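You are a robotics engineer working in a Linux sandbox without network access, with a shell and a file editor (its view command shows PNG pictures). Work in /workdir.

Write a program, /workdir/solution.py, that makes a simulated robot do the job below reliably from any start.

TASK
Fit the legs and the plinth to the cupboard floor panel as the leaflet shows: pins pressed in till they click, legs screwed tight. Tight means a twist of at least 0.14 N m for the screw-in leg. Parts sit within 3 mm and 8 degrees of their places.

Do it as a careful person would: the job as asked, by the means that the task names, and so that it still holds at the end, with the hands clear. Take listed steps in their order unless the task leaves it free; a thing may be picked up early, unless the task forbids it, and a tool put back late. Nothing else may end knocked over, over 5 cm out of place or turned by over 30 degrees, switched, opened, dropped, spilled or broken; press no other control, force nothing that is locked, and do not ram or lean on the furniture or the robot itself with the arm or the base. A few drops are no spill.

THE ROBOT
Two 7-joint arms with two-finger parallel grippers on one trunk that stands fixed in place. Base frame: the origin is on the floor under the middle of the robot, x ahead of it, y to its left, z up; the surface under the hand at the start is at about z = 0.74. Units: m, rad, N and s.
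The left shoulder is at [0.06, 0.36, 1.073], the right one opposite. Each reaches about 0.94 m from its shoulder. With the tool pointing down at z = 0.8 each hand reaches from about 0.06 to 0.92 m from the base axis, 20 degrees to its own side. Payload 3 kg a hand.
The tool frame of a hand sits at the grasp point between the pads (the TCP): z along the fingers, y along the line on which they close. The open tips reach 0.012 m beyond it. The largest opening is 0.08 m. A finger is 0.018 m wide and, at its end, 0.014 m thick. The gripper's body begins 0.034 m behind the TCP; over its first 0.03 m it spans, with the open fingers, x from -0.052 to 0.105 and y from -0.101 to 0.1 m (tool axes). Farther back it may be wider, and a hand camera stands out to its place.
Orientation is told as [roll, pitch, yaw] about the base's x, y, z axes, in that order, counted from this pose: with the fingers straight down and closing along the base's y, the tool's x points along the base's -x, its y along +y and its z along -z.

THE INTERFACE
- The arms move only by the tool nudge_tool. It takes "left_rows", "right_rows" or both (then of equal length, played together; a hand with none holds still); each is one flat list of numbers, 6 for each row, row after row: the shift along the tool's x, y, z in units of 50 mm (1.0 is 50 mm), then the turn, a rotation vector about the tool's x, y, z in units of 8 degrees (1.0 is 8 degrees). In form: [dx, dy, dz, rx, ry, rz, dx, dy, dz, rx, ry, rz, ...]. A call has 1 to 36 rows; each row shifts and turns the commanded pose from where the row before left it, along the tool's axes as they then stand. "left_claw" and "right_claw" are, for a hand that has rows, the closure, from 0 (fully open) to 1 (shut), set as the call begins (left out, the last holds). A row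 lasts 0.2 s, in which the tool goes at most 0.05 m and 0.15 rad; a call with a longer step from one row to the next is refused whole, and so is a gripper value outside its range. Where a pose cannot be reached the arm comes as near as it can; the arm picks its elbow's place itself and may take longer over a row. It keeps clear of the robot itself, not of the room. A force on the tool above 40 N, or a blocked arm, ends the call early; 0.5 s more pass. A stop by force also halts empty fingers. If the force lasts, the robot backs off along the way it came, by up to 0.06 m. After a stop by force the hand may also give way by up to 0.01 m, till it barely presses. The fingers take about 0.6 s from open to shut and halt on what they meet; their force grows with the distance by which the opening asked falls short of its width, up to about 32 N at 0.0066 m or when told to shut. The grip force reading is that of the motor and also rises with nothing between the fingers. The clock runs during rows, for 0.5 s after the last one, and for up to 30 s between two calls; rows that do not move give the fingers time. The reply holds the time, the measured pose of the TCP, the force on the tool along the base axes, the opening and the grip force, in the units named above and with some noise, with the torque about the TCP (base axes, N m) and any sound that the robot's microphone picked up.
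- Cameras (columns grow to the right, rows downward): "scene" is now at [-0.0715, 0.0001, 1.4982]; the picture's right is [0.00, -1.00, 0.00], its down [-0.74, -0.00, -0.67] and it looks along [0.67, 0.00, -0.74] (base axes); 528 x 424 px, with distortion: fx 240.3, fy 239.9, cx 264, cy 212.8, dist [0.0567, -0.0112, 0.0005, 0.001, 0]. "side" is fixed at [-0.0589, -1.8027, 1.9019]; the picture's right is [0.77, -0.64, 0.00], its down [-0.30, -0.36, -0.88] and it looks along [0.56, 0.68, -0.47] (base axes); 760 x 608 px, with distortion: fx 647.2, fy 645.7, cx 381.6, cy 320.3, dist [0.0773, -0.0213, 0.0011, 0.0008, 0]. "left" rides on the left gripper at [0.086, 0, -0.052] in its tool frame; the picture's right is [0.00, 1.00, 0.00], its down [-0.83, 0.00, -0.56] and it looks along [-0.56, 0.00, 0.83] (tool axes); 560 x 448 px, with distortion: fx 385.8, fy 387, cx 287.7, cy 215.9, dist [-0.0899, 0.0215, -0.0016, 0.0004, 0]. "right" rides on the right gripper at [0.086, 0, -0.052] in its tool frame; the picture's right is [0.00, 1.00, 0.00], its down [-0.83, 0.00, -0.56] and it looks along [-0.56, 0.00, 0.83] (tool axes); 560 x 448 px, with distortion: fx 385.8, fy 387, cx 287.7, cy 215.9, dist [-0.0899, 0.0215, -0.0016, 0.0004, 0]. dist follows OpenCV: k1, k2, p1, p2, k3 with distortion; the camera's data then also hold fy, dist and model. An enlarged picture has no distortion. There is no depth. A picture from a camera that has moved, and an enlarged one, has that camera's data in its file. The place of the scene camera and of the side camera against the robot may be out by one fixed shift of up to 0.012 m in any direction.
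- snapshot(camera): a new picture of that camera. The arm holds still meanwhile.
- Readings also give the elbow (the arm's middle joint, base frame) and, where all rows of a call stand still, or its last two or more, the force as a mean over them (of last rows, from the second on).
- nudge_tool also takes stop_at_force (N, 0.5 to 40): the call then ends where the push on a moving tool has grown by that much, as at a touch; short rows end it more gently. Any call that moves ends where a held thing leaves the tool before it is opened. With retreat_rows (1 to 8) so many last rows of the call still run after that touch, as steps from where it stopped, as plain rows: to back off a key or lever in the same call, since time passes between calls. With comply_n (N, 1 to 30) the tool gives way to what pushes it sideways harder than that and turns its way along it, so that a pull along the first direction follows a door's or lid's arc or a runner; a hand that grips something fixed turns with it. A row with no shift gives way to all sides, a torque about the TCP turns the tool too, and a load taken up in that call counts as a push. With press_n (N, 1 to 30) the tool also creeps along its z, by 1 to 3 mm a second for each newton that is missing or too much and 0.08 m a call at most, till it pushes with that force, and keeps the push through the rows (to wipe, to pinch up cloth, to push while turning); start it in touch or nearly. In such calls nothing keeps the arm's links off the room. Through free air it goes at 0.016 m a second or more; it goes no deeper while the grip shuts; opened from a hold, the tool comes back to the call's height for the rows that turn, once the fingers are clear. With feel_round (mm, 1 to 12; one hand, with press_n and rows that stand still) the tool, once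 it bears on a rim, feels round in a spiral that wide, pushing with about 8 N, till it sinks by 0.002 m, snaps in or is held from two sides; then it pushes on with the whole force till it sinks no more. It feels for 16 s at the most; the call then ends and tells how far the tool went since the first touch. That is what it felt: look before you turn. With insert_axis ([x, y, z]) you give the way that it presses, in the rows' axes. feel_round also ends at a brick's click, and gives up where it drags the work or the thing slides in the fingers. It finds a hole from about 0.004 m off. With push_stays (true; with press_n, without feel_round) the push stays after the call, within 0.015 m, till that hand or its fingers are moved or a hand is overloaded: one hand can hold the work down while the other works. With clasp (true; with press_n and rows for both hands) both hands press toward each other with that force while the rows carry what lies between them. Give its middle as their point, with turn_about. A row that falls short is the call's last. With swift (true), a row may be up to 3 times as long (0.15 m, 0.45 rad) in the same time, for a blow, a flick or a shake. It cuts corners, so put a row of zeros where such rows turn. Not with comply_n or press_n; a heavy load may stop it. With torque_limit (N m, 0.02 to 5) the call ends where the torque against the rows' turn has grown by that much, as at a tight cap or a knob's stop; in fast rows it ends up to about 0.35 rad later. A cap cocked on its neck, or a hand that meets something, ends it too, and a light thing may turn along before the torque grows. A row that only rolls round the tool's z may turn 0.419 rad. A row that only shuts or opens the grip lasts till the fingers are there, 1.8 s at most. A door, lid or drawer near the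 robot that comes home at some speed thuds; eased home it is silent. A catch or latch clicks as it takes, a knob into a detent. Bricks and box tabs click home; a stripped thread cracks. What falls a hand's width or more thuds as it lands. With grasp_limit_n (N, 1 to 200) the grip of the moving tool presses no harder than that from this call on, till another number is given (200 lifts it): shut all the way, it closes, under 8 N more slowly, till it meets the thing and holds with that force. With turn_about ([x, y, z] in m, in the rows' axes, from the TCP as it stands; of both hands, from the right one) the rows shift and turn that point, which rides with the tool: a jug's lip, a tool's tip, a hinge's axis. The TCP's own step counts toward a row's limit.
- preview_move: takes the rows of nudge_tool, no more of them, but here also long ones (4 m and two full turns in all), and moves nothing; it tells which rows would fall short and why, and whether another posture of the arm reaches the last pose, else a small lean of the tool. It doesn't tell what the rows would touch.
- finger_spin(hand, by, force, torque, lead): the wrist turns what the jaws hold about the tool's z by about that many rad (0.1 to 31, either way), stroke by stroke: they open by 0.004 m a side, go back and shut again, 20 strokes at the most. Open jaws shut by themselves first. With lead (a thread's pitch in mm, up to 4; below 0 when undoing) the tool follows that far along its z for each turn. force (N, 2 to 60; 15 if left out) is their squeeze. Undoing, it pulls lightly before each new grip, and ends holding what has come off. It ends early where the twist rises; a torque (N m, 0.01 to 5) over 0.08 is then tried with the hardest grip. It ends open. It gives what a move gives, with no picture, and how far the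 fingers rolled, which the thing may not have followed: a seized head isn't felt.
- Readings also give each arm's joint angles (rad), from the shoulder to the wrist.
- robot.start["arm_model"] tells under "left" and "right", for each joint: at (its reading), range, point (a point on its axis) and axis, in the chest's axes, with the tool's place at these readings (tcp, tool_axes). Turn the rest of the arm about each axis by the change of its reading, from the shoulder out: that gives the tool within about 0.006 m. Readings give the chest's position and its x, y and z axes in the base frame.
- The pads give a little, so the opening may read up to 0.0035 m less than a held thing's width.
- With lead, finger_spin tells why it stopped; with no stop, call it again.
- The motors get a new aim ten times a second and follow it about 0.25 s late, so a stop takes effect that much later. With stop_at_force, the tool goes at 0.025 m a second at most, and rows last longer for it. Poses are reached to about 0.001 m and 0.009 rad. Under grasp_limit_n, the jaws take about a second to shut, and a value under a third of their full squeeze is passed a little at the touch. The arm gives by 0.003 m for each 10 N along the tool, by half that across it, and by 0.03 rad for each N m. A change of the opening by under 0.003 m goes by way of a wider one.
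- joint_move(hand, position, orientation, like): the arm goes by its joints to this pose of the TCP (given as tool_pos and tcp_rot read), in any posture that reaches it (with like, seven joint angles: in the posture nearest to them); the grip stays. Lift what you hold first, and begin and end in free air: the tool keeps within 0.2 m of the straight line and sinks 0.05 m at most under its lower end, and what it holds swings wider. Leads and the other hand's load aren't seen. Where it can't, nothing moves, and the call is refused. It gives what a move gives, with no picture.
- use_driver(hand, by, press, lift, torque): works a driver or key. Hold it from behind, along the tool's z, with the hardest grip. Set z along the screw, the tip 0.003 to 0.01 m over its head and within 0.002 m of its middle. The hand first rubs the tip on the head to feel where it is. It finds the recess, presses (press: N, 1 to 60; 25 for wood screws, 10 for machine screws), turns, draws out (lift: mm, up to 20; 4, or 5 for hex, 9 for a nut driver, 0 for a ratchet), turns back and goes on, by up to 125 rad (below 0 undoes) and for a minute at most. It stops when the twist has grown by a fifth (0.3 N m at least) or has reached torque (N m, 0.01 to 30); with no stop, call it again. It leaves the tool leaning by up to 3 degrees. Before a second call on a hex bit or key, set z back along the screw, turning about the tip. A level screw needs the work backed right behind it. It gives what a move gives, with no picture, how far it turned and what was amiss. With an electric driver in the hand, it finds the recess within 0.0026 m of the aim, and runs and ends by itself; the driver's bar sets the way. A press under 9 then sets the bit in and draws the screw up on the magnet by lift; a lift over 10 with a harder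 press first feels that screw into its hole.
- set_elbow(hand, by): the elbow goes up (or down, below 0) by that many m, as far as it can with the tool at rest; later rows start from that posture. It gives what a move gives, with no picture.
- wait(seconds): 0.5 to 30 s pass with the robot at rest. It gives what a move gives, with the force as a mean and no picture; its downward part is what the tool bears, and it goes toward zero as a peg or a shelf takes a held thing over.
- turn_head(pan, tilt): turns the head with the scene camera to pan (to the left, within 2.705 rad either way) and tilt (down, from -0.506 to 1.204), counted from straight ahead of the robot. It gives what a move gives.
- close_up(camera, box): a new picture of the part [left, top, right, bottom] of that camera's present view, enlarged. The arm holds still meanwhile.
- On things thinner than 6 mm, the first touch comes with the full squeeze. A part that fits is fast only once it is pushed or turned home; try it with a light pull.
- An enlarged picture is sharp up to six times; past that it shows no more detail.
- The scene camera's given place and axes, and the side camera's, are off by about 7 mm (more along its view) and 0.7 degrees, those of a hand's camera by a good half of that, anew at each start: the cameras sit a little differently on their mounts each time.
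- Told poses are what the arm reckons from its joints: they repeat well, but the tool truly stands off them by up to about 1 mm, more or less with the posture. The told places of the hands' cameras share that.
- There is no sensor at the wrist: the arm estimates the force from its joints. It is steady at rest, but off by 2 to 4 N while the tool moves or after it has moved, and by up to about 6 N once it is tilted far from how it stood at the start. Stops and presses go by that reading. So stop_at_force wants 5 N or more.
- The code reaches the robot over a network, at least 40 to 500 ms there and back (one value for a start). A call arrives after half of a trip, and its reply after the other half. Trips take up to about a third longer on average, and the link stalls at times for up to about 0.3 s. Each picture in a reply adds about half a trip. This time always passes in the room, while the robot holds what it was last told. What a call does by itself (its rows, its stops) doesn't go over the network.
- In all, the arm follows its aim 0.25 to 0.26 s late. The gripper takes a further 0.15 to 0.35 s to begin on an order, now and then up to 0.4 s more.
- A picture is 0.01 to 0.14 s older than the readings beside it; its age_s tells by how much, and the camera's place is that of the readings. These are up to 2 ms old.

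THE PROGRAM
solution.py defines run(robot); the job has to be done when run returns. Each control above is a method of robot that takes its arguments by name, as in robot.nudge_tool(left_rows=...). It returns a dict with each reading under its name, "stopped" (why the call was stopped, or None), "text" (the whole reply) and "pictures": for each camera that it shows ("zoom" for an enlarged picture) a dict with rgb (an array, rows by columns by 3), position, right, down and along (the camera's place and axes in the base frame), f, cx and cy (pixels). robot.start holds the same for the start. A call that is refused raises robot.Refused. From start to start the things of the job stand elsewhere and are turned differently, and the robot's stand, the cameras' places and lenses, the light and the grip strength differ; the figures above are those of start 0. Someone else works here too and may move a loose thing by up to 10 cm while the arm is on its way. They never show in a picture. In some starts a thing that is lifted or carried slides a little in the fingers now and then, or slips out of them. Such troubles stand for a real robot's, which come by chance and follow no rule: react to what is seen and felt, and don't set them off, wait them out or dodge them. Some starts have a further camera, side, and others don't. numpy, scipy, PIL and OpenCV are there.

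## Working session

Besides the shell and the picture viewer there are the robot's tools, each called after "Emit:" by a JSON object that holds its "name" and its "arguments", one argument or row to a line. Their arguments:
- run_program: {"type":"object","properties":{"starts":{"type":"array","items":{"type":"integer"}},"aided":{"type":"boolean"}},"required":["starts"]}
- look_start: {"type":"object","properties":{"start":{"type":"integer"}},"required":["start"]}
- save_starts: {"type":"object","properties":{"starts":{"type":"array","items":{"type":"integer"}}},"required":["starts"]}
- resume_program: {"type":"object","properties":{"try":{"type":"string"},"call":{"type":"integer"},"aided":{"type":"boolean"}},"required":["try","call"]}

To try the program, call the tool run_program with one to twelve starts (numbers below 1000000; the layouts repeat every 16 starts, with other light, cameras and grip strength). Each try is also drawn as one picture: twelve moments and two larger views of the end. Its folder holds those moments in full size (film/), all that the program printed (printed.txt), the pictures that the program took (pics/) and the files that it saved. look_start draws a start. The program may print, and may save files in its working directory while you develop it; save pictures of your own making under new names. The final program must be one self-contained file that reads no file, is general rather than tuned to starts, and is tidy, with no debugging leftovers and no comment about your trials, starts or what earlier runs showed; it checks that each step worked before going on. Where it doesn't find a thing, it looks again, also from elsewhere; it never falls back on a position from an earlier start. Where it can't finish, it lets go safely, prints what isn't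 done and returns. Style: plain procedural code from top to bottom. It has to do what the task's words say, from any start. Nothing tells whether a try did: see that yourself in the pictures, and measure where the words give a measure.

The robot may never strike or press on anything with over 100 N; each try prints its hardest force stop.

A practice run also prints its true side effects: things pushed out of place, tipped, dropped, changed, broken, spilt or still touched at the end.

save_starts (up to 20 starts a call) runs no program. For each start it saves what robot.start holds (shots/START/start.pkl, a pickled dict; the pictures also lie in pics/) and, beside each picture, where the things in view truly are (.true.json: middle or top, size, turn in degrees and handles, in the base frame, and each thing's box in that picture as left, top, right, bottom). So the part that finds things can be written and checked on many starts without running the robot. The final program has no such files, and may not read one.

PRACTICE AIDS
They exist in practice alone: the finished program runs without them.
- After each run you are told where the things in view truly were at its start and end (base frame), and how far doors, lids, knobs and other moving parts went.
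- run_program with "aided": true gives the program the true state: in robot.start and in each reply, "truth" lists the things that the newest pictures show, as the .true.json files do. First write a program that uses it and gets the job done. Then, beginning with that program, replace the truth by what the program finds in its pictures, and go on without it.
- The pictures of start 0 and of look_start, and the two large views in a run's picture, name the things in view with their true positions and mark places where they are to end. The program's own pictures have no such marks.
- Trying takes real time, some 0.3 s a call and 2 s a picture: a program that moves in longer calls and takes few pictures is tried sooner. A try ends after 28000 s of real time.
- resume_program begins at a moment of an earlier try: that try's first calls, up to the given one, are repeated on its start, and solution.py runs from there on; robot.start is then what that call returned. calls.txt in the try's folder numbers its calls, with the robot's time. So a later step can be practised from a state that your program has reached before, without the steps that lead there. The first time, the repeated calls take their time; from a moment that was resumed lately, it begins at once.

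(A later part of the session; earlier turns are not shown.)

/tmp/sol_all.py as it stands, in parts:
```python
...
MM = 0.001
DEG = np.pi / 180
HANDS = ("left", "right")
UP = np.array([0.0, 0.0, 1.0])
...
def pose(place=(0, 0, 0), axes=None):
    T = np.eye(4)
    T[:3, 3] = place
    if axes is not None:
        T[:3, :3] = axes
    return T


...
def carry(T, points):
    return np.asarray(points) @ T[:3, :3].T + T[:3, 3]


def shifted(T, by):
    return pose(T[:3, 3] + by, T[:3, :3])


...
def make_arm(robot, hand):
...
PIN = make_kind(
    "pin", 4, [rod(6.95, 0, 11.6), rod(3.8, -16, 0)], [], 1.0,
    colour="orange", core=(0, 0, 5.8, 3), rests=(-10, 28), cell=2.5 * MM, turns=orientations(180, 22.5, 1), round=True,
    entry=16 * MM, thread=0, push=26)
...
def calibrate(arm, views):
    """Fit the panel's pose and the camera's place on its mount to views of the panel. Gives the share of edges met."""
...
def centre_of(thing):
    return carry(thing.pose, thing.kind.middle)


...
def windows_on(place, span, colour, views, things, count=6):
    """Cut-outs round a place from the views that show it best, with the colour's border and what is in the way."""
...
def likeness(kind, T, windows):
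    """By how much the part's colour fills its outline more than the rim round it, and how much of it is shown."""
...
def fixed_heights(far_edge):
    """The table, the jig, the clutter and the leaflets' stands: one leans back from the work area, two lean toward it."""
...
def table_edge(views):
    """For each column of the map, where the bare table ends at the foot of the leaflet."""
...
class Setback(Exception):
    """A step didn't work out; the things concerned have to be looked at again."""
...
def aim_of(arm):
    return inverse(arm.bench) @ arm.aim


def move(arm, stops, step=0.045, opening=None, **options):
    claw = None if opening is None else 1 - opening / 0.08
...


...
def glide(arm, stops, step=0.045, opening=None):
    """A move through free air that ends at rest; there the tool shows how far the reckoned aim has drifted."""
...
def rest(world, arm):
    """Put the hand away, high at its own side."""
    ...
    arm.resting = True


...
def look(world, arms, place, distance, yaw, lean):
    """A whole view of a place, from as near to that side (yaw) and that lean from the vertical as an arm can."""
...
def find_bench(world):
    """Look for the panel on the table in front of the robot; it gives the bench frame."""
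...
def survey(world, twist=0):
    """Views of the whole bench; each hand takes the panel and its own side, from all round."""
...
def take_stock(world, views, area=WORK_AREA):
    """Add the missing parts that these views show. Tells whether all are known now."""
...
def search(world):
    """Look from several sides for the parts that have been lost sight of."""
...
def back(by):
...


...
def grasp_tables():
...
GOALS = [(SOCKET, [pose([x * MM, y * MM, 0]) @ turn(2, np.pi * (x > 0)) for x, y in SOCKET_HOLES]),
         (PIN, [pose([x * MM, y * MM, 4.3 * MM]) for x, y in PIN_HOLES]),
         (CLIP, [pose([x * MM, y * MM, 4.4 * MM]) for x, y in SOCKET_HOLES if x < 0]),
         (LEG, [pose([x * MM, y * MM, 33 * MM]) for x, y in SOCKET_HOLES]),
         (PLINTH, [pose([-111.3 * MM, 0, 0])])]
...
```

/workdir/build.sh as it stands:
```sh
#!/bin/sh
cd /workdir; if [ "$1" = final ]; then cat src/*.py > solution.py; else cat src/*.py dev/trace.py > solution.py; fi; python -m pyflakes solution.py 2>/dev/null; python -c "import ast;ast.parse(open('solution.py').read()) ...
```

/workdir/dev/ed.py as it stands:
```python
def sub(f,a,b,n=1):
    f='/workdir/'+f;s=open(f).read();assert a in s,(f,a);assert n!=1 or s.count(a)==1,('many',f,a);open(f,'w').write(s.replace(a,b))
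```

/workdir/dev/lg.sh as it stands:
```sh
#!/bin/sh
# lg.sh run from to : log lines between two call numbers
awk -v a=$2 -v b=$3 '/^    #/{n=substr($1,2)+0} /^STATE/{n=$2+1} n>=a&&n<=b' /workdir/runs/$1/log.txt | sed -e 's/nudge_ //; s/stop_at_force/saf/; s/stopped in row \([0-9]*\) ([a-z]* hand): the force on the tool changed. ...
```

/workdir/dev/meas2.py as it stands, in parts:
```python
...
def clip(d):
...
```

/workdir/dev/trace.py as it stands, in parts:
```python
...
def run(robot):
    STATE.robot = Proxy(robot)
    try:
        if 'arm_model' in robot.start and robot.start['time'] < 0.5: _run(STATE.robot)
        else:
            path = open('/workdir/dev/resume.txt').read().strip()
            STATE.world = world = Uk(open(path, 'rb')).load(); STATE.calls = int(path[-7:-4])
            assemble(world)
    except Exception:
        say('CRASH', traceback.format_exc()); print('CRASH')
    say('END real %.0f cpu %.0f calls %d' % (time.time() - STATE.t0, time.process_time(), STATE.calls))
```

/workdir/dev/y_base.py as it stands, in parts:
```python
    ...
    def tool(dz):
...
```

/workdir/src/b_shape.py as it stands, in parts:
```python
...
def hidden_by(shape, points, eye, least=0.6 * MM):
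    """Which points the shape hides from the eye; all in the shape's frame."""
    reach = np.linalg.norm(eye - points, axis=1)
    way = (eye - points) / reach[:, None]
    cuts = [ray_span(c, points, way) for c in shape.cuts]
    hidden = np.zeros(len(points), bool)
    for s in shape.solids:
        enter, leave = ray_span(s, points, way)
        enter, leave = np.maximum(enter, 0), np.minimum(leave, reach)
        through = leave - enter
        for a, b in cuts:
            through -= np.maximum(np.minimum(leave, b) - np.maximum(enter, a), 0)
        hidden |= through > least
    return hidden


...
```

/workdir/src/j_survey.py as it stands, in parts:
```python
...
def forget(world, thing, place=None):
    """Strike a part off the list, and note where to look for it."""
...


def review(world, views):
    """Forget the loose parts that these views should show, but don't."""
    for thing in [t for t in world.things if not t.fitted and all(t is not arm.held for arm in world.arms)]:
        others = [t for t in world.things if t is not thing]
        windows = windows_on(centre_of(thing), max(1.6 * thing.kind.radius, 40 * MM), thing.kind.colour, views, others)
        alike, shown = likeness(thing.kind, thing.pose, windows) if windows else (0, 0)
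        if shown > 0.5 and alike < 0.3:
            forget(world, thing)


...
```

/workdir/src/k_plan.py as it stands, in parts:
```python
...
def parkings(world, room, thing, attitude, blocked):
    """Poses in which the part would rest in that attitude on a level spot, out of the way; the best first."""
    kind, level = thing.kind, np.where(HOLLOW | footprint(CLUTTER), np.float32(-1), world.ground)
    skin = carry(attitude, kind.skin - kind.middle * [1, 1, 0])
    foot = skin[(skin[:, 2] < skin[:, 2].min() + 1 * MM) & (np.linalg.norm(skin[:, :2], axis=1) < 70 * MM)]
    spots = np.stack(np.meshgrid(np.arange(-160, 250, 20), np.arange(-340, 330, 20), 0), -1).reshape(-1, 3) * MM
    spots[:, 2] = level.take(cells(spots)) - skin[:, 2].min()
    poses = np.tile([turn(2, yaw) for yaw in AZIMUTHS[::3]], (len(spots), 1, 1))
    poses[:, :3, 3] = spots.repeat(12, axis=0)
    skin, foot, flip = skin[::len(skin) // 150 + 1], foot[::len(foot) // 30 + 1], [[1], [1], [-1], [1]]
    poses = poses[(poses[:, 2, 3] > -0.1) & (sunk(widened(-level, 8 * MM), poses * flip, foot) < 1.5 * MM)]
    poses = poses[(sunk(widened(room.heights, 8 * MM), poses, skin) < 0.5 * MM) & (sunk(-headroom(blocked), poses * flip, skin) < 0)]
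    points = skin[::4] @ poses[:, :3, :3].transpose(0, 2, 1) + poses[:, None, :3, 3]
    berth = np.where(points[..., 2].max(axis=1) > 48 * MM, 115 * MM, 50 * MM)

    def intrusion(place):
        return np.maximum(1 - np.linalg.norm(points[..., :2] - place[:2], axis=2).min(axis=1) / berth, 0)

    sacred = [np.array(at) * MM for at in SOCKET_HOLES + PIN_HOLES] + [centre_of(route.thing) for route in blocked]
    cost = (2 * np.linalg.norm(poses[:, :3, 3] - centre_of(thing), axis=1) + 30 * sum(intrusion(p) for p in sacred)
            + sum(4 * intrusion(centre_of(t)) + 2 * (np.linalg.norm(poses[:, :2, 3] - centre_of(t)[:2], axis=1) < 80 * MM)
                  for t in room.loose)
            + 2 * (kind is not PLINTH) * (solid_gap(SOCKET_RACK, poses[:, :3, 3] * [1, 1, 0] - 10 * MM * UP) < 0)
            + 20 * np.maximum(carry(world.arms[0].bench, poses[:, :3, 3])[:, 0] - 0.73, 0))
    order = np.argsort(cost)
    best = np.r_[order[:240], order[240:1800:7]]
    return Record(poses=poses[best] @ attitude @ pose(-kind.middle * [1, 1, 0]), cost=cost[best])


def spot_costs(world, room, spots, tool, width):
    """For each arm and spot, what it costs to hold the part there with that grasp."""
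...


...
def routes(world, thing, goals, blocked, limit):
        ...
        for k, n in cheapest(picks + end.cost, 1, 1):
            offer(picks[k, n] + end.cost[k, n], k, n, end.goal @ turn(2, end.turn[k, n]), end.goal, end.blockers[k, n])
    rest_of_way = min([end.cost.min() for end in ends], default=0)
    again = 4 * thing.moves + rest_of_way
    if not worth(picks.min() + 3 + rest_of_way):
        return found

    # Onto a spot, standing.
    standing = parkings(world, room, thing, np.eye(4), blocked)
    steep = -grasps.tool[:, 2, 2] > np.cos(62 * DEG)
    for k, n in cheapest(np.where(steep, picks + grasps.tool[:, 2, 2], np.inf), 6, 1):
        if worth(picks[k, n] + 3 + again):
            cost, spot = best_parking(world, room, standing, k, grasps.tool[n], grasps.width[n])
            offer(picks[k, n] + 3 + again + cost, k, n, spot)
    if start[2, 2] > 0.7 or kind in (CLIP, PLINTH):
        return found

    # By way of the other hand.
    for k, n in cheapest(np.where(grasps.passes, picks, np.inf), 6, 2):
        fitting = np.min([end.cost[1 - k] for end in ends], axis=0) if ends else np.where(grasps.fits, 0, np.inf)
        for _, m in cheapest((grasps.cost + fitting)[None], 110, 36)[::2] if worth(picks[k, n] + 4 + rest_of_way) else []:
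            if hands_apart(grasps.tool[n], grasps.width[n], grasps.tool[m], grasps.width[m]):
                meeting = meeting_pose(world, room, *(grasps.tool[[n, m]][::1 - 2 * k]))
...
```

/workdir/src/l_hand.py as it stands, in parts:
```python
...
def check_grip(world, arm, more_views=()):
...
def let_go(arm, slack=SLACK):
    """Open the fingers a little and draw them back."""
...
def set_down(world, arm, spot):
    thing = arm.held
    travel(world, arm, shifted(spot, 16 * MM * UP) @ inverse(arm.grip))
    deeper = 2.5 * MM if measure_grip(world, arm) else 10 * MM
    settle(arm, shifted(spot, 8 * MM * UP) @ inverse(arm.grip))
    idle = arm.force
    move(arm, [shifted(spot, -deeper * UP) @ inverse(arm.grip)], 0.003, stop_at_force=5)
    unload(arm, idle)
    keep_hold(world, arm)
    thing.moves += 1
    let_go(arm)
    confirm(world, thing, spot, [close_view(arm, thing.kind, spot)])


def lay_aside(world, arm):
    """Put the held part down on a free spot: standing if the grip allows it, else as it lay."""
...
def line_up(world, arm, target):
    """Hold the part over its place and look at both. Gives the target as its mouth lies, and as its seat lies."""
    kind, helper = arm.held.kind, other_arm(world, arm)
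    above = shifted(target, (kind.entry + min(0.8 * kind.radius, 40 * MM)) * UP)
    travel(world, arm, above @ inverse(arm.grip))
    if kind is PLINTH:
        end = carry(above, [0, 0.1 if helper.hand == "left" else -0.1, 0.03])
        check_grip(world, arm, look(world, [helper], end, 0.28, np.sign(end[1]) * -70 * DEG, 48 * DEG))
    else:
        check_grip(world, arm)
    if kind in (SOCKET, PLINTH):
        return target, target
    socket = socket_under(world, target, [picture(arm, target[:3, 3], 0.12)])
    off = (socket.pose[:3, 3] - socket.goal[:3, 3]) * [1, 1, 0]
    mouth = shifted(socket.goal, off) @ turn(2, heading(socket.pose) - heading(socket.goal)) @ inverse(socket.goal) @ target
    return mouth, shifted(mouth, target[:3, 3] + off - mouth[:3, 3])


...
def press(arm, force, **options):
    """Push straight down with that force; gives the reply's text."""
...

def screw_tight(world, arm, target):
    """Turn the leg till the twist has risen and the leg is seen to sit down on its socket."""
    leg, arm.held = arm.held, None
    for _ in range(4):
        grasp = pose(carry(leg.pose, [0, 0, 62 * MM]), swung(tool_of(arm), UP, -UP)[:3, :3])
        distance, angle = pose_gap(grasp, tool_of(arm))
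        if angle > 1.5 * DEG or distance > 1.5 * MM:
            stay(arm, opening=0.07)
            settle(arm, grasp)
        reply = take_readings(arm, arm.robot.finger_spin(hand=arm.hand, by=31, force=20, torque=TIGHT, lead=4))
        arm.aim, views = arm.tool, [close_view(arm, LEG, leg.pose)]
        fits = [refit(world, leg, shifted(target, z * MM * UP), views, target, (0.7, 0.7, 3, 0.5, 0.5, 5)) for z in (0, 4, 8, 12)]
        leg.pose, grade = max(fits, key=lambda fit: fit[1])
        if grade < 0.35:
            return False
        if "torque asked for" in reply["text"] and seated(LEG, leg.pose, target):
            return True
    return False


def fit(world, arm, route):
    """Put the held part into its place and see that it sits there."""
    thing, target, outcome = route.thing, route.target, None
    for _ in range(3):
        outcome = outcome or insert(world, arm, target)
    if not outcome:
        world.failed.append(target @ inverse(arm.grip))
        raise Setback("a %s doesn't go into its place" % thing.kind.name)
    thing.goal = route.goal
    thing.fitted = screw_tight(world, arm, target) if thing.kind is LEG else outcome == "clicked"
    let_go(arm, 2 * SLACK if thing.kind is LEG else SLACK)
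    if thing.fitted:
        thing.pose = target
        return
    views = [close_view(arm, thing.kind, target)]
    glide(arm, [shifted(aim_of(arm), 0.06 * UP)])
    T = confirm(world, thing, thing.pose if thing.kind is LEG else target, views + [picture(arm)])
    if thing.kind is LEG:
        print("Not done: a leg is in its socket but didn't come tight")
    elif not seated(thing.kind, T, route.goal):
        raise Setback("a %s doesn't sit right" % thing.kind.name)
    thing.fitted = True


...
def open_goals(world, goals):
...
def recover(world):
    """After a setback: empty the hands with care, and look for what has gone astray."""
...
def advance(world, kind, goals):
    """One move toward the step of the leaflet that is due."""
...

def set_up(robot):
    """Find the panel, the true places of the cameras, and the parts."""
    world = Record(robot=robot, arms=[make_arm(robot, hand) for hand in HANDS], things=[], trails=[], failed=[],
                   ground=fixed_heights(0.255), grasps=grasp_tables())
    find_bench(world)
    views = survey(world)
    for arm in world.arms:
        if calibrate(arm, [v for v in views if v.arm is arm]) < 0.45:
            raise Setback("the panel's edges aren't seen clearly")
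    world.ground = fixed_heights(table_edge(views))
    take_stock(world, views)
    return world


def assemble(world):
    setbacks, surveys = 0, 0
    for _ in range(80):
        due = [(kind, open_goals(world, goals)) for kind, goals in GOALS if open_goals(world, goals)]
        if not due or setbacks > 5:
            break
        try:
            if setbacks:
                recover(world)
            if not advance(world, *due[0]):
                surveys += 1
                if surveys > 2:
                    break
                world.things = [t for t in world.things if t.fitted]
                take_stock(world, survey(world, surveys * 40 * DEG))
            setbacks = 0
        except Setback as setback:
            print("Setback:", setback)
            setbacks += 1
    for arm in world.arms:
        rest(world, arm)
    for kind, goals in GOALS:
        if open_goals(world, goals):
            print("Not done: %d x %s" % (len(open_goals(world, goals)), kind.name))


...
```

```bash
cd /workdir/dev; export OMP_NUM_THREADS=1 OPENBLAS_NUM_THREADS=1; python - <<'E'
from ed import sub
sub('src/j_survey.py','''    """Forget the loose parts that these views should show, but don't."""
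    for thing in [t for t in world.things if not t.fitted and all(t is not arm.held for arm in world.arms)]:
        others = [t for t in world.things if t is not thing]
        windows = windows_on(centre_of(thing), max(1.6 * thing.kind.radius, 40 * MM), thing.kind.colour, views, others)
        alike, shown = likeness(thing.kind, thing.pose, windows) if windows else (0, 0)
        if shown > 0.5 and alike < 0.3:
            forget(world, thing)
''','''    """Forget the loose parts that near views should show, but don't; one found again where it was missed is believed."""
    for thing in [t for t in world.things if not t.fitted and all(t is not arm.held for arm in world.arms)]:
        place, others = centre_of(thing), [t for t in world.things if t is not thing]
        near = [v for v in views if np.linalg.norm(v.camera[:3, 3] - place) < 0.4]
        windows = windows_on(place, max(1.6 * thing.kind.radius, 40 * MM), thing.kind.colour, near, others)
        alike, shown = likeness(thing.kind, thing.pose, windows) if windows else (0, 0)
        if shown > 0.5 and alike < 0.3 and all(np.linalg.norm(place - p) > 4 * MM for p in world.missed):
            world.missed.append(place)
            forget(world, thing)
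''')
sub('src/l_hand.py','trails=[], failed=[],','trails=[], missed=[], failed=[],')
sub('src/k_plan.py','''    return Record(poses=poses[best] @ attitude @ pose(-kind.middle * [1, 1, 0]), cost=cost[best])''',
'''    poses[:, 2, 3] += 0.8 * MM
    return Record(poses=poses[best] @ attitude @ pose(-kind.middle * [1, 1, 0]), cost=cost[best])''')
sub('src/l_hand.py','deeper = 2.5 * MM if','deeper = 3.3 * MM if')
sub('src/k_plan.py','''    standing = parkings(world, room, thing, np.eye(4), blocked)
''','''    standing = parkings(world, room, thing, np.eye(4), blocked)
    if ends:
        fitting = grasps.cost + np.min([end.cost for end in ends], axis=0)
        onward = [spot_costs(world, room, standing, grasps.tool[m], grasps.width[m])[k] + fitting[k, m]
                  for k in (0, 1) for m in np.argsort(fitting[k], kind="stable")[:36:12]]
        standing.cost += np.clip(np.min(onward, axis=0) - fitting.min(), 0, 9) if fitting.min() < np.inf else np.inf
''')
E
(python t_plan.py 28 26 24 17 | cut -c1-1200) & (python t_plan.py 19 29 31 21| cut -c1-1200); wait
```

```text
19 30s pin(-125,-300 t1)R c2.5 lean0 mis0 w13; pin(-171,-80 t0)R c10.2 lean59 mis59 w13 PARK(-100,-220,24 t0); plinth(154,0 t0)L c7.5 lean29 mis29 w16 PARK(-59,259,-1 t0); pin(203,-107 t2)R c5.5 lean29 mis29 w13; clip(111,241 t0)L c3.3 lean14 mis14 w47; clip(222,213 t0)L c3.5 lean14 mis14 w47
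29 28s pin(-188,-155 t0)R c4.3 lean29 mis29 w13; plinth(154,0 t0)R c4.6 lean0 mis0 w16 PARK(-40,240,-1 t0); pin(121,-5 t91)R c10.9 lean1 mis90 w13 PARK(80,-40,7 t91); pin(80,-40 t91)R c5.5 lean1 mis90 w7 HAND; clip(258,90 t0)L c9.3 lean29 mis29 w47 PARK(49,14,0 t0)
31 31s socket(-134,173 t3)R c2.9 lean13 mis14 w38; plinth(154,0 t0)L c4.5 lean0 mis0 w16 PARK(-59,259,-1 t0); pin(121,-91 t90)R c21.9 lean0 mis89 w13 PARK(80,-40,7 t90); leg(20,-171 t1)R c3.2 lean0 mis0 w54 PARK(100,-239,20 t0); pin(80,-40 t90)L c6.1 lean0 mis90 w7 HAND
21 27s leg(-69,-167 t40)R c6.3 lean40 mis0 w54 PARK(-159,20,4 t0); pin(12,-191 t1)R c2.7 lean0 mis0 w13; pin(190,-205 t90)R c11.3 lean0 mis89 w13 PARK(80,-200,5 t90); pin(80,-200 t90)R c5.3 lean0 mis90 w7 HAND; plinth(219,21 t0)L c3.9 lean30 mis29 w16
28 41s pin(159,-260 t1)R c3.3 lean15 mis14 w13; leg(-41,-218 t0)R c4.2 lean0 mis0 w54 PARK(80,-239,20 t0); leg(-131,-217 t0)R c6.0 lean0 mis0 w54 PARK(100,-339,4 t0); pin(-98,-175 t93)R c11.6 lean2 mis89 w7 PARK(-160,-140,-9 t93); pin(-160,-140 t93)R c5.9 lean2 mis90 w7 HAND; plinth(154,0 t0)L c6.7 lean21 mis19 w16 PARK(-59,259,-1 t0); clip(246,196 t1)L c9.2 lean44 mis44 w47 PARK(5,30,0 t0); leg(-131,-304 t1)R c4.1 lean0 mis0 w54 PARK(-99,-239,30 t0)
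26 39s socket(-176,-30 t1)R c4.2 lean29 mis29 w38; pin(184,-216 t1)R c2.6 lean0 mis0 w13; pin(104,-345 t1)R c2.6 lean0 mis0 w13; leg(56,-169 t1)R c3.8 lean0 mis0 w54 PARK(-160,0,4 t0); pin(-22,-363 t2)R c3.6 lean14 mis14 w13; plinth(154,0 t0)L c7.5 lean29 mis29 w16 PARK(-59,259,-1 t0); pin(255,-68 t1)R c8.6 lean45 mis44 w13 PARK(80,-220,14 t0); pin(80,-220 t0)R c3.6 lean14 mis14 w13; clip(113,287 t0)L c5.1 lean0 mis0 w17 PARK(110,205,-17 t0)
24 22s pin(38,-159 t1)R c4.6 lean15 mis14 w13; clip(206,277 t1)L c3.9 lean0 mis0 w47 PARK(191,280,-17 t0)
17 31s socket(196,221 t0)L c11.2 lean0 mis0 w38 PARK(29,20,12 t0); leg(40,-166 t1)R c5.6 lean0 mis0 w54 PARK(-140,-260,30 t0); pin(65,-103 t25)R c5.2 lean5 mis29 w13 PARK(60,-240,14 t0); leg(169,-320 t1)R c3.4 lean0 mis0 w54 PARK(99,-339,4 t0); pin(195,-222 t1)R c2.9 lean0 mis0 w13; plinth(154,0 t0)L c5.7 lean19 mis19 w16 PARK(-59,259,-1 t0); pin(204,17 t1)L c4.7 lean29 mis29 w13
```

```bash
cd /workdir; dev/lg.sh 018_start24 412 470 230
```

```text
#412 1040s r rows=6 (-62.5,104.6,141.8 t0.1 y-134.0) F [ 1. 0.6 -0.7] o70.4 
STATE 412
ROUTE leg (-131.6,-304.9,8.8 t0.3 y24.4) right c1.2 tool (-131.6,-304.9,70.8 t0.0 y-20.0) mis0 w54 -> (61.5,105.0,33.0 t0.0 y-160.0) real 854 cpu 93
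#413 1045s r rows=19 claw=0.23 (-131.5,-304.4,185.7 t0.3 y-20.1) F [ 0.6 -0.1 -0.6] o61.4 
 refit leg grade 0.75 (-131.5,-305.5,9.5 t0.2 y1.7) moved [ 0.2 -0.7 0.6 0.1 0.2 1.7]
#415 1047s r rows=6 (-130.9,-305.6,116.5 t0.0 y-18.3) F [ 1.7 -0.6 1.2] o61.4 
 refit leg grade 0.78 (-131.5,-305.6,9.6 t0.4 y-1.1) moved [ 0.1 -0.1 0.2 0. 0.2 -2.8]
#417 1049s r rows=2 (-131.0,-305.8,116.6 t0.3 y-21.0) F [ 0.5 -0.1 0.4] o61.4 
#418 1051s r rows=4 saf=9 (-131.2,-305.2,79.4 t0.4 y-21.0) F [1.1 0.2 1.2] o61.4 
#419 1052s r rows=2 saf=9 (-130.8,-305.8,71.2 t0.4 y-21.0) F [0.9 0.9 2. ] o61.4 
#420 1054s r rows=1 claw=1.0 (-130.9,-305.8,71.2 t0.3 y-21.0) F [1.1 0.7 1.3] o54.9 
#421 1056s r rows=5 saf=16 (-130.8,-306.0,103.1 t0.3 y-21.0) F [ 1.1 -0.6 -1.5] o54.9 
#422 1057s r rows=4 (-130.9,-306.0,133.1 t0.3 y-21.0) F [0.2 0.5 0.3] o54.9 
 refit leg grade 0.68 (-130.7,-306.2,71.5 t0.1 y-1.1) moved [ 0.2 -0.5 0.5 -0. 0.6 0. ]
 refit leg grade 0.68 (-130.6,-306.3,71.5 t0.2 y-1.1) moved [ 0.3 -0.5 0.4 -0.1 0.7 0.1]
 refit leg grade 0.68 (-130.6,-306.3,71.5 t0.2 y-1.1) moved [ 0.2 -0.5 -5.6 -0.1 0.7 0.1]
 refit leg grade 0.68 (-130.5,-306.4,71.6 t0.2 y0.4) moved [-4.6 -0.3 0.4 -0.1 0.7 -1.5]
 refit leg grade 0.64 (-128.4,-307.2,71.7 t6.4 y-1.9) moved [ 1. -0.3 0. -0. 6.9 1. ]
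 refit leg grade 0.68 (-130.2,-306.5,71.7 t0.6 y-1.4) moved [ 0.3 -0.5 0.2 -0.1 -13.9 0.4]
 refit leg grade 0.72 (-130.0,-306.8,72.0 t1.4 y2.2) moved [ 2.7 -0.8 -0. -0.2 14.1 -3.3]
 grip [ 0.6 -0.4 62.1] axis [ -0.9 -0.1 -100. ]
#424 1064s r rows=28 (61.6,105.8,156.5 t0.5 y-179.9) F [0.7 0.6 0. ] o54.9 
 refit leg grade 0.79 (61.5,105.5,95.2 t0.2 y-160.0) moved [ 0.2 -0.1 -0.3 -0. 0.2 0. ]
 refit leg grade 0.74 (53.5,105.2,97.8 t2.8 y-158.4) moved [ 5.3 -0.1 -2.8 0.2 2.8 -1.7]
 grip [ 1. -0.4 61.8] axis [ -1.2 -0.1 -100. ]
 refit socket grade 0.90 (61.7,105.2,0.7 t0.5 y-179.7) moved [-0.1 0.1 0.1 0.1 -0.1 0.7]
SEATED True socket [-0.2 -0.2 0.7 -0. -0.5 0.3]
 lineup mouth (61.7,105.2,33.0 t0.0 y-159.7) seat (61.7,105.2,33.0 t0.0 y-159.7)
#427 1066s r rows=4 (61.8,105.8,121.8 t0.5 y-179.9) F [ 1. 0.8 -0.6] o54.9 
#428 1069s r rows=7 saf=7 (61.4,105.6,107.8 t0.6 y-179.6) F [ 0.1 -0.4 1.7] o54.9 STOP row 7
#429 1070s r rows=3 press_n=6 (61.5,105.7,107.8 t0.6 y-179.6) F [-1.5 -0.8 4.6] o54.9 
 held at (61.1,105.4,45.9 t0.2 y-159.7)
#430 1071s r rows=1 (61.4,105.6,107.8 t0.6 y-179.6) F [-0.9 -0.4 1.4] o54.9 
INSERT in
#431 1136s r finger by=31 force=20 torque=0.25 lead=4 (59.6,104.7,100.7 t0.1 y90.5) F [1.5 0.1 0. ] o70.1 fingers rolled: 17.279 | strokes: 7
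 refit leg grade 0.78 (61.9,105.6,35.4 t0.1 y-160.0) moved [-0.6 -0.5 2.4 0. -0.1 -0. ]
 refit leg grade 0.78 (61.9,105.7,35.5 t0.1 y-160.0) moved [-0.6 -0.5 -1.5 0. -0.1 0. ]
 refit leg grade 0.73 (61.8,106.4,39.2 t0.2 y-159.9) moved [-0.8 -1.2 -1.8 -0.1 -0.2 0.1]
 refit leg grade 0.56 (62.0,105.2,43.9 t0.3 y-160.0) moved [-0.5 0. -1.1 -0. -0.3 -0. ]
#433 1137s r rows=1 claw=0.12 (59.6,104.7,100.7 t0.1 y90.5) F [ 1.5 0.6 -0.1] o70.1 
#434 1138s r rows=2 (61.1,105.9,97.3 t0.1 y90.5) F [ 0.7 -0.8 0.2] o70.1 
#435 1139s r rows=2 (62.1,105.8,97.4 t0.1 y90.5) F [ 1.2 -0.5 -0.1] o70.1 
#436 1165s r finger by=31 force=20 torque=0.25 lead=4 (61.6,104.8,95.5 t0.3 y-137.1) F [ 0.5 0.1 -0.4] o70.1 fingers rolled: 1.518 | strokes: 3 | stopped: the twist at the wrist rose to the torque asked for
 refit leg grade 0.80 (60.8,104.1,34.5 t0.2 y-160.7) moved [ 0.9 0.6 1.5 -0.2 -0. -0.7]
 refit leg grade 0.81 (60.8,104.1,34.6 t0.2 y-160.5) moved [ 1. 0.6 -2.4 -0.2 0. -0.5]
 refit leg grade 0.50 (60.9,104.0,43.6 t0.8 y-160.9) moved [ 0.8 0.8 2.6 0.3 0.7 -0.9]
 refit leg grade 0.46 (61.0,104.0,43.6 t0.3 y-161.0) moved [ 0.8 0.8 -1.4 -0.2 0.3 -1. ]
SEATED True leg [ 1. 0.6 1.6 -0.2 0. -0.5]
#438 1167s r rows=2 claw=0.13 (61.6,104.8,95.5 t0.3 y-137.1) F [ 0.7 0. -0.1] o70.1 
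#439 1169s r rows=6 (61.6,104.5,140.2 t0.2 y-137.1) F [ 1.1 -0.2 -0.8] o70.1 
STATE 439
ROUTE plinth (154.8,0.0,-18.1 t0.2 y0.1) right c0.2 tool (146.8,0.0,70.9 t0.0 y-89.9) mis0 w16 -> (-111.3,0.0,0.0 t0.0 y0.0) real 937 cpu 95
#440 1172s r rows=10 claw=0.71 (146.8,-0.4,186.8 t0.2 y-90.1) F [-0.5 0.3 0. ] o22.7 
 refit plinth grade 0.85 (154.4,0.5,-18.0 t0.1 y0.1) moved [-0.5 0.5 0.1 -0. -0.1 -0. ]
#442 1174s r rows=6 (145.5,0.1,115.8 t0.2 y-90.1) F [ 1.1 0.1 -0.1] o22.7 
 refit plinth grade 0.85 (154.7,1.0,-18.1 t0.4 y0.0) moved [ 0.2 0.7 -0. -0.2 -0.1 -0. ]
#444 1176s r rows=2 (146.1,1.5,115.7 t0.4 y-90.1) F [ 1.4 -0.1 0.5] o22.7 
#445 1178s r rows=4 saf=9 (146.2,2.2,79.1 t0.5 y-90.1) F [ 0.7 -0.3 1.1] o22.7 
#446 1179s r rows=2 saf=9 (146.0,2.2,71.2 t0.5 y-90.1) F [1.2 0.3 1.7] o22.7 
#447 1180s r rows=1 claw=1.0 (146.0,2.1,71.2 t0.5 y-90.1) F [1.7 0.3 1.4] o15.9 
#448 1182s r rows=5 saf=16 (146.5,2.0,103.5 t0.5 y-90.1) F [ 1.3 -0.7 -4.7] o15.9 
#449 1184s r rows=4 (146.0,1.7,132.8 t0.5 y-90.1) F [ 0.2 0.1 -3.6] o15.9 
 refit plinth grade 0.93 (154.5,1.1,43.4 t0.4 y-0.2) moved [-0. -0.3 0.5 -0. -0.4 0.2]
 refit plinth grade 0.94 (154.0,-1.9,40.8 t1.7 y0.2) moved [ 0. 0.3 3.1 0. 1.6 -0.2]
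 grip [-0.3 -8.3 89.8] axis [ 1.1 -0. -100. ]
#451 1188s r rows=14 (-120.1,0.3,136.6 t0.5 y-89.7) F [ 1. 0.4 -2.2] o15.9 
#452 1192s l rows=15 claw=0.0 (-150.5,205.6,232.7 t13.9 y110.2) F [-0.1 0.5 -0.5] o80.0 
 refit plinth grade 0.39 (-112.0,-0.4,47.6 t0.3 y0.1) moved [ 0. 0. -0. 0. 0. -0.]
 refit plinth grade 0.39 (-112.0,-0.4,47.6 t0.3 y0.1) moved [ 0. 0. -0. 0. 0. -0.]
 refit plinth grade 0.39 (-112.0,-0.5,41.6 t0.3 y0.1) moved [ 0. 0. -0. 0. 0. -0.]
 refit plinth grade 0.43 (-112.0,-5.4,47.7 t0.3 y0.1) moved [ 0. 0. -0. 0. 0. -0.]
 refit plinth grade 0.39 (-112.0,4.6,47.6 t0.3 y0.1) moved [ 0. -0. -0. 0. 0. -0.]
 refit plinth grade 0.37 (-111.9,-23.6,50.8 t14.8 y0.1) moved [-0. 0. -0. -0. -0. -0.]
 refit plinth grade 0.33 (-112.1,22.8,50.6 t15.2 y0.1) moved [ 0. 0. -0. -0. -0. -0.]
 grip [-0.3 -8.3 89.8] axis [ 1.1 -0. -100. ]
 lineup mouth (-111.3,0.0,0.0 t0.0 y0.0) seat (-111.3,0.0,0.0 t0.0 y0.0)
#455 1194s r rows=4 (-119.6,0.1,101.7 t0.5 y-89.7) F [ 1.7 0.7 -2.7] o15.9 
#456 1195s r rows=2 (-119.6,0.1,101.8 t0.5 y-89.7) F [ 1.7 0.8 -2.9] o15.9 
#457 1197s r rows=7 saf=7 (-119.6,0.8,93.3 t0.7 y-89.8) F [ 2.3 -0.3 -3. ] o15.9 STOP row 7
#458 1198s r rows=3 press_n=14 (-118.9,0.7,89.0 t0.6 y-89.8) F [ 1.3 -2. 7.4] o15.9 
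 held at (-110.3,0.1,-0.8 t0.2 y0.1)
#459 1199s r rows=1 (-119.8,0.8,89.1 t0.7 y-89.8) F [ 1.7 0.3 -2.5] o15.9 
INSERT in
#460 1201s r rows=2 claw=0.7 (-119.6,0.7,89.2 t0.7 y-89.8) F [1.5 0.5 0.4] o23.9 
#461 1203s r rows=6 (-119.5,0.8,134.1 t0.7 y-89.8) F [ 1.7 -0.2 -0.6] o23.9 
#463 1204s r rows=4 (-119.5,1.1,193.7 t0.7 y-89.8) F [ 0.3 0.4 -0.2] o23.9 
 refit plinth grade 0.78 (-111.7,-0.4,-0.2 t0.0 y0.2) moved [-0.4 -0.4 -0.2 -0. -0. 0.2]
SEATED True plinth [-0.4 -0.4 -0.2 -0. -0. 0.2]
#465 1208s l rows=15 (-192.7,489.2,292.2 t0.2 y-179.7) F [-0.3 -0.4 -0.5] o80.0 
#466 1212s r rows=16 (-192.8,-349.0,292.7 t0.2 y179.7) F [ 0.4 1.1 -0.7] o23.9 
END real 971 cpu 96 calls 466
```

```bash
cd /workdir; cat src/d_edge.py src/f_view.py; ls runs/018_start24/dbg | tail -12
```

```text
# ---------------------------------------------------------------- fitting a shape to the edges in pictures

def to_pixels(view, q):
    """Pixels of points that are given in the camera's frame."""
    return view.f * q[..., :2] / np.maximum(q[..., 2:], 0.01) + view.centre


def project(view, points):
    return to_pixels(view, carry(inverse(view.camera), points))


def in_frame(view, uv, border=2):
    rows, columns = view.rgb.shape[:2]
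    return (uv[..., 0] > border) & (uv[..., 0] < columns - 1 - border) & \
           (uv[..., 1] > border) & (uv[..., 1] < rows - 1 - border)


def sample(image, uv):
    uv = uv.astype(np.float32)
    return cv2.remap(image, uv[..., 0], uv[..., 1], cv2.INTER_LINEAR, borderMode=cv2.BORDER_REPLICATE)


def match_edges(shape, T, view, reach, screens):
    """For each edge point that the view should show, the three best steps in colour across the edge."""
    seen_as = inverse(view.camera) @ T
    points, ways = visible_edges(shape, inverse(seen_as)[:3, 3])
    keep = in_frame(view, to_pixels(view, carry(seen_as, points)), 4)
    for screen, at in list(screens) + [(view.fingers, view.tool)]:
        local = inverse(at)
        keep &= ~hidden_by(screen, carry(local @ T, points), carry(local, view.camera[:3, 3]))
    if keep.sum() < 6:
        return None
    points, ways = points[keep], ways[keep]
    q = carry(seen_as, points)
    uv = to_pixels(view, q)
    along = unit(to_pixels(view, carry(seen_as, points + 0.1 * MM * ways)) - uv)
    normal = np.c_[-along[:, 1], along[:, 0]]
    pixel = float(np.median(q[:, 2])) / view.f
    pitch = max(reach / pixel / 14, 0.7)
    count = max(int(reach / pixel / pitch), 3) + 2
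    offsets = np.arange(-count, count + 1) * pitch
    line = uv[:, None] + offsets[None, :, None] * normal[:, None]
    breadth = min(0.6 * MM / pixel, 4.0)
    profile = np.mean([sample(view.tones, line + k * breadth * along[:, None]) for k in (-1, -0.5, 0, 0.5, 1)], axis=0)
    change = np.linalg.norm(profile[:, 2:] - profile[:, :-2], axis=2) + 1e-3
    contrast = change / (profile[:, 1:-1].mean(axis=2) + 25)
    before, here, after = change[:, :-2], change[:, 1:-1], change[:, 2:]
    peaks = np.where((here >= before) & (here > after), contrast[:, 1:-1], 0)
    best = np.argsort(-peaks, axis=1)[:, :3]
    a, b, c, height = (np.take_along_axis(m, best, axis=1) for m in (before, here, after, peaks))
    where = offsets[2:-2][best] + pitch * np.clip(0.5 * (a - c) / np.minimum(a - 2 * b + c, -1e-9), -0.5, 0.5)
    floor = min(2.5 * np.percentile(contrast, 30) + 0.01, 0.09)
    strength = np.clip(height / floor - 0.8, 0, None)
    return Record(view=view, points=points, normal=normal, pixel=pixel, strength=strength / (1 + strength),
                  target=(uv * normal).sum(axis=1)[:, None] + where)


def edge_terms(match, T, width):
    """Weights, misfits (pixels) and their slopes for a step of the thing and for a step of the camera."""
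    view = match.view
    seen_as = inverse(view.camera) @ T
    q = carry(seen_as, match.points)
    misfit = (to_pixels(view, q) * match.normal).sum(axis=1)[:, None] - match.target
    scale = max(width / match.pixel, 0.7)
    belief = match.strength * np.exp(-0.5 * (misfit / scale) ** 2)
    total = belief.sum(axis=1)
    weight = total / (total + 0.15) * match.strength.max(axis=1) / (1 + (0.15 * MM / match.pixel) ** 2)
    slope = view.f / q[:, 2:] * np.c_[match.normal, -(match.normal * q[:, :2]).sum(axis=1) / q[:, 2]]
    own = slope @ seen_as[:3, :3]
    return Record(weight=weight, misfit=(belief * misfit).sum(axis=1) / (total + 1e-12), support=belief.max(axis=1),
                  by_thing=np.c_[own, np.cross(match.points, own)], by_camera=-np.c_[slope, np.cross(q, slope)])


def firmness(T, frame, spreads):
    """How firmly a pose is known, given its spread (mm, degrees) along and about the axes of some frame."""
    seen = inverse(frame) @ T
    R = seen[:3, :3]
    mixing = np.block([[R, np.cross(seen[:3, 3], R.T).T], [0 * R, R]]) / (np.repeat([MM, DEG], 3) * spreads)[:, None]
    return 4 * mixing.T @ mixing


def fit_pose(shape, T, views, reaches, screens, stiffness=np.zeros((6, 6))):
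    """Move the pose till the shape's edges lie on those in the views. Gives the pose and the share of edges met.

    reaches: how far (mm) each round looks for edges. screens: shapes that may stand in front.
    stiffness: how firmly the given pose is known already.
    """
    given, matches = T, []
    damping = np.diag(1 / np.r_[[10 * MM] * 3, [0.3] * 3] ** 2)
    for reach in reaches:
        matches = [m for m in (match_edges(shape, T, v, reach * MM, screens) for v in views) if m]
        if not matches:
            return T, 0.0
        for width in (0.6, 0.45, 0.3):
            normal, right = stiffness + damping, stiffness @ pose_step(inverse(given) @ T)
            for t in (edge_terms(m, T, width * reach * MM) for m in matches):
                normal += t.by_thing.T * t.weight @ t.by_thing
                right += t.by_thing.T * t.weight @ t.misfit
            T = T @ step_pose(-np.linalg.solve(normal, right))
    support = np.concatenate([edge_terms(m, T, 0.4 * MM).support for m in matches])
    return T, float(np.minimum(support / 0.5, 1).mean())


# ---------------------------------------------------------------- pictures, the panel and the cameras' true places

def make_view(arm, picture):
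    view = Record(arm=arm, rgb=picture["rgb"], f=picture["f"], centre=np.array([picture["cx"], picture["cy"]]),
                  tones=cv2.GaussianBlur(picture["rgb"].astype(np.float32), (0, 0), 0.8), told=told_camera(picture),
                  fingers=Record(solids=finger_blocks(arm.opening), cuts=[]))
    place_view(view)
    return view


def place_view(view):
    """Set the poses of the view's camera and hand in the bench frame."""
    told = inverse(view.arm.bench) @ view.told
    view.camera, view.tool = told @ view.arm.mount, told @ inverse(view.arm.lens)


def white_mask(view):
    """The bright colourless surfaces of a picture."""
    least = view.tones.min(axis=2)
    shade = view.tones / np.median(view.tones[least >= np.percentile(least, 80)], axis=0)
    least, most = shade.min(axis=2), shade.max(axis=2)
    pale = cv2.GaussianBlur(np.clip(least - 1.5 * (most - least), 0, None), (0, 0), 1)
    mask = (pale > 0.5 * np.percentile(pale, 92)).astype(np.float32)
    return cv2.morphologyEx(mask, cv2.MORPH_OPEN, np.ones((7, 7)))


def locate_panel(view, height):
    """The panel's rough pose in a view from above, and how well it fits (1 at best)."""
    cell = 3 * MM
    ticks = np.arange(-110, 111) * cell
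    plain = np.stack(np.meshgrid(ticks, ticks, [0.0], indexing="ij"), -1)[:, :, 0]
    corner = np.r_[view.camera[:2, 3], height]
    uv = project(view, plain + corner)
    seen = np.where(in_frame(view, uv), 2 * sample(white_mask(view), uv) - 1, 0).astype(np.float32)
    patch = plain[35:-35, 35:-35]
    best = (0, None)
    for yaw in np.arange(-40, 41, 2) * DEG:
        flat = carry(turn(2, -yaw), patch)[..., :2]
        gap = np.maximum(PANEL.lo[:2] - flat, flat - PANEL.hi[:2]).max(axis=-1)
        pattern = np.where(gap < 0, 1.0, -1.0) * (gap < 18 * MM) * np.where(gap > -18 * MM, 1, 0.2)
        score = cv2.filter2D(seen, -1, pattern / abs(pattern).sum(), borderType=cv2.BORDER_CONSTANT)
        at = np.unravel_index(score.argmax(), score.shape)
        if score[at] > best[0]:
            best = (float(score[at]), pose(plain[at] + corner) @ turn(2, yaw))
    return best[::-1]


def calibrate(arm, views):
    """Fit the panel's pose and the camera's place on its mount to views of the panel. Gives the share of edges met."""
    outline, face = make_shape(PANEL.solids, edge_spacing=4, skin_spacing=20), Record(**vars(PANEL))
    for shape in (outline, face):
        shape.edges, shape.ways = (a[shape.edges[:, 2] > -0.1 * MM] for a in (shape.edges, shape.ways))
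    masks = [Record(**{**vars(v), "tones": cv2.blur(np.dstack([200 * white_mask(v)] * 3), (3, 3))}) for v in views]
    stiffness = np.r_[np.zeros(6), 4 / np.array([4 * MM] * 3 + [0.008] * 3) ** 2]
    for reach in (30, 20, 14, 10, 7, 5, 3, 2, 1.5, 1.5):
        shape, shown = (outline, masks) if reach > 2 else (face, views)
        matches = [m for m in (match_edges(shape, np.eye(4), v, reach * MM, []) for v in shown) if m]
        for width in (0.6, 0.45, 0.3):
            normal, right = np.diag(stiffness + 100.0), stiffness * np.r_[np.zeros(6), pose_step(arm.mount)]
            terms = [edge_terms(m, np.eye(4), width * reach * MM) for m in matches]
            for t in terms:
                slopes = np.c_[t.by_thing, t.by_camera]
                normal += slopes.T * t.weight @ slopes
                right += slopes.T * t.weight @ t.misfit
            change = -np.linalg.solve(normal, right)
            arm.bench, arm.mount = arm.bench @ step_pose(change[:6]), arm.mount @ step_pose(change[6:])
            for v in views + masks:
                place_view(v)
    spots = np.stack(np.meshgrid(np.linspace(-0.12, 0.09, 15), np.linspace(-0.13, 0.13, 15), 0.0), -1).reshape(1, -1, 3)
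    arm.white = np.median(np.vstack([sample(v.tones, project(v, spots))[in_frame(v, project(v, spots))]
                                     for v in views]), axis=0)
    return float(np.minimum(np.concatenate([t.support for t in terms]) / 0.5, 1).mean()) if matches else 0.0


state171.pkl
state194.pkl
state217.pkl
state235.pkl
state259.pkl
state284.pkl
state303.pkl
state326.pkl
state357.pkl
state385.pkl
state412.pkl
state439.pkl
```

```bash
cd /workdir/dev; export OMP_NUM_THREADS=1 OPENBLAS_NUM_THREADS=1; python - <<'E'
from ed import sub
sub('src/b_shape.py','''        enter, leave = np.maximum(enter, 0), np.minimum(leave, reach)
''','''        enter = np.maximum(enter, 0)
''')
sub('src/b_shape.py','hidden |= through > least','hidden |= (through > least) & (leave < reach)')
sub('src/l_hand.py','''def screw_tight(world, arm, target):''','''def press_home(arm, target):
    """Push on a pin with the shut fingertips; tells whether it clicked."""
    axes = aim_of(arm)[:3, :3]
    over = pose(carry(target, (PIN.hi[2] + 9 * MM) * UP), axes) @ back(12 * MM)
    glide(arm, [shifted(over, 25 * MM * UP), over], 0.012, opening=0)
    heard = press(arm, 30) + press(arm, 30)
    glide(arm, [over, over @ back(30 * MM)], 0.012)
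    glide(arm, [aim_of(arm)] * 3, opening=0.03)
    return "snap" in heard


def screw_tight(world, arm, target):''')
sub('src/l_hand.py','''    if thing.fitted:
        thing.pose = target
''','''    if thing.kind is PIN and not thing.fitted:
        thing.fitted = press_home(arm, target)
    if thing.fitted:
        thing.pose = target
''')
sub('src/l_hand.py','''        end = carry(above, [0, 0.1 if helper.hand == "left" else -0.1, 0.03])
        check_grip(world, arm, look(world, [helper], end, 0.28, np.sign(end[1]) * -70 * DEG, 48 * DEG))
''','''        end = carry(above, [0, 0.1 if helper.hand == "left" else -0.1, 0.03])
        try:
            views = look(world, [helper], end, 0.28, np.sign(end[1]) * -70 * DEG, 48 * DEG)
        except Setback:
            views = []
        check_grip(world, arm, views)
''')
s=open('/workdir/src/l_hand.py').read()
s=s[:s.index('def set_up(robot)')]+'''def set_up(world):
    """Find the panel, the true places of the cameras, and the parts."""
    find_bench(world)
    views = survey(world)
    for arm in world.arms:
        if calibrate(arm, [v for v in views if v.arm is arm]) < 0.45:
            raise Setback("the panel's edges aren't seen clearly")
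    world.ground = fixed_heights(table_edge(views))
    take_stock(world, views)
    world.ready = True


def assemble(world):
    """Work through the leaflet move by move, till all is done or nothing helps any more."""
    setbacks, surveys = 0, 0
    for _ in range(80):
        due = [(kind, open_goals(world, goals)) for kind, goals in GOALS if open_goals(world, goals)]
        if not due or setbacks > 5 or surveys > 2:
            return
        try:
            if setbacks:
                recover(world)
            if not world.ready:
                set_up(world)
            if not advance(world, *due[0]):
                surveys += 1
                views = survey(world, surveys * 40 * DEG)
                world.things = [t for t in world.things if t.fitted]
                take_stock(world, views)
            setbacks = 0
        except (Setback, world.robot.Refused) as setback:
            print("Setback:", setback)
            setbacks += 1


def withdraw(world, arm):
    """Leave on the bench what the hand still holds, and put the hand away."""
    try:
        if arm.held:
            lay_aside(world, arm)
    except (Setback, world.robot.Refused):
        if arm.held:
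            move(arm, [shifted(aim_of(arm), -0.35 * UP)], 0.01, stop_at_force=6)
            let_go(arm)
    try:
        rest(world, arm)
    except (Setback, world.robot.Refused) as setback:
        print("Setback:", setback)


def run(robot):
    world = Record(robot=robot, arms=[make_arm(robot, hand) for hand in HANDS], ready=False, things=[], trails=[],
                   missed=[], failed=[], ground=fixed_heights(0.255), grasps=grasp_tables())
    assemble(world)
    for arm in world.arms:
        withdraw(world, arm)
    for kind, goals in GOALS:
        if open_goals(world, goals):
            print("Not done: %d x %s" % (len(open_goals(world, goals)), kind.name))
'''
open('/workdir/src/l_hand.py','w').write(s)
sub('dev/trace.py','''            assemble(world)
''','''            vars(world).setdefault('ready', True); vars(world).setdefault('missed', [])
            if os.path.exists('/workdir/dev/extra.py'): exec(open('/workdir/dev/extra.py').read(), globals(), dict(world=world))
            else:
                assemble(world)
                for arm in world.arms: withdraw(world, arm)
''')
sub('dev/trace.py',"""            path = open('/workdir/dev/resume.txt').read().strip()
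""","""            path = open('/workdir/dev/resume.txt').read().strip()
""")
E
cd ..; ./build.sh
cat > dev/ov.sh <<'E'
#!/bin/sh
# ov.sh run : short overview, only what is out of the ordinary
for d in /workdir/runs/$1*; do echo "== $(basename $d)"; python - $d/log.txt <<'P'
import sys,re
out=[];call=0
for l in open(sys.argv[1]):
    l=l.rstrip()
    m=re.match(r'    #(\d+)',l)
    if m:
        call=m.group(1)
        if re.search('thud|crack|left the|no longer',l): out.append('[%s %s]'%(call,l.split('|')[-1][-60:]))
        if 'feel_round' in l: out.append('feel')
        continue
    if l.startswith('ROUTE none'): out.append('NOROUTE')
    elif l.startswith('ROUTE'): out.append('%s:%s%s%s'%(call,l.split()[1][:3],'H'*('HAND' in l),'P'*('PARK' in l)))
    elif l.startswith('INSERT None'): out.append('miss')
    elif l.startswith('SETBACK'): out.append('<%s %s>'%(call,l[8:70]))
    elif l.startswith('STOCK') and 'False' in l: out.append('STOCK-False')
    elif l.startswith(('END','CRASH')): out.append(l)
    elif l.startswith('SEATED False'): out.append(l)
print(' '.join(out))
P
done
E
chmod +x dev/ov.sh; dev/ov.sh 018
```

```text
1978 solution.py
== 018_start16
52:soc 78:soc 104:soc 126:soc 152:pin feel 180:pin <182 something has been moved> 192:pin <195 something has been moved> 205:pin <208 something has been moved> 218:pin <221 something has been moved> 231:pin <234 something has been moved> 244:pin <247 something has been moved> END real 531 cpu 103 calls 250
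== 018_start24
53:soc 77:soc 99:soc 124:soc 147:pin feel 171:pin feel 194:pin feel 217:pinP 234:pin 259:cli 283:cliP 302:cli 325:leg 357:leg feel 385:leg 412:leg 439:pli END real 971 cpu 96 calls 466
```

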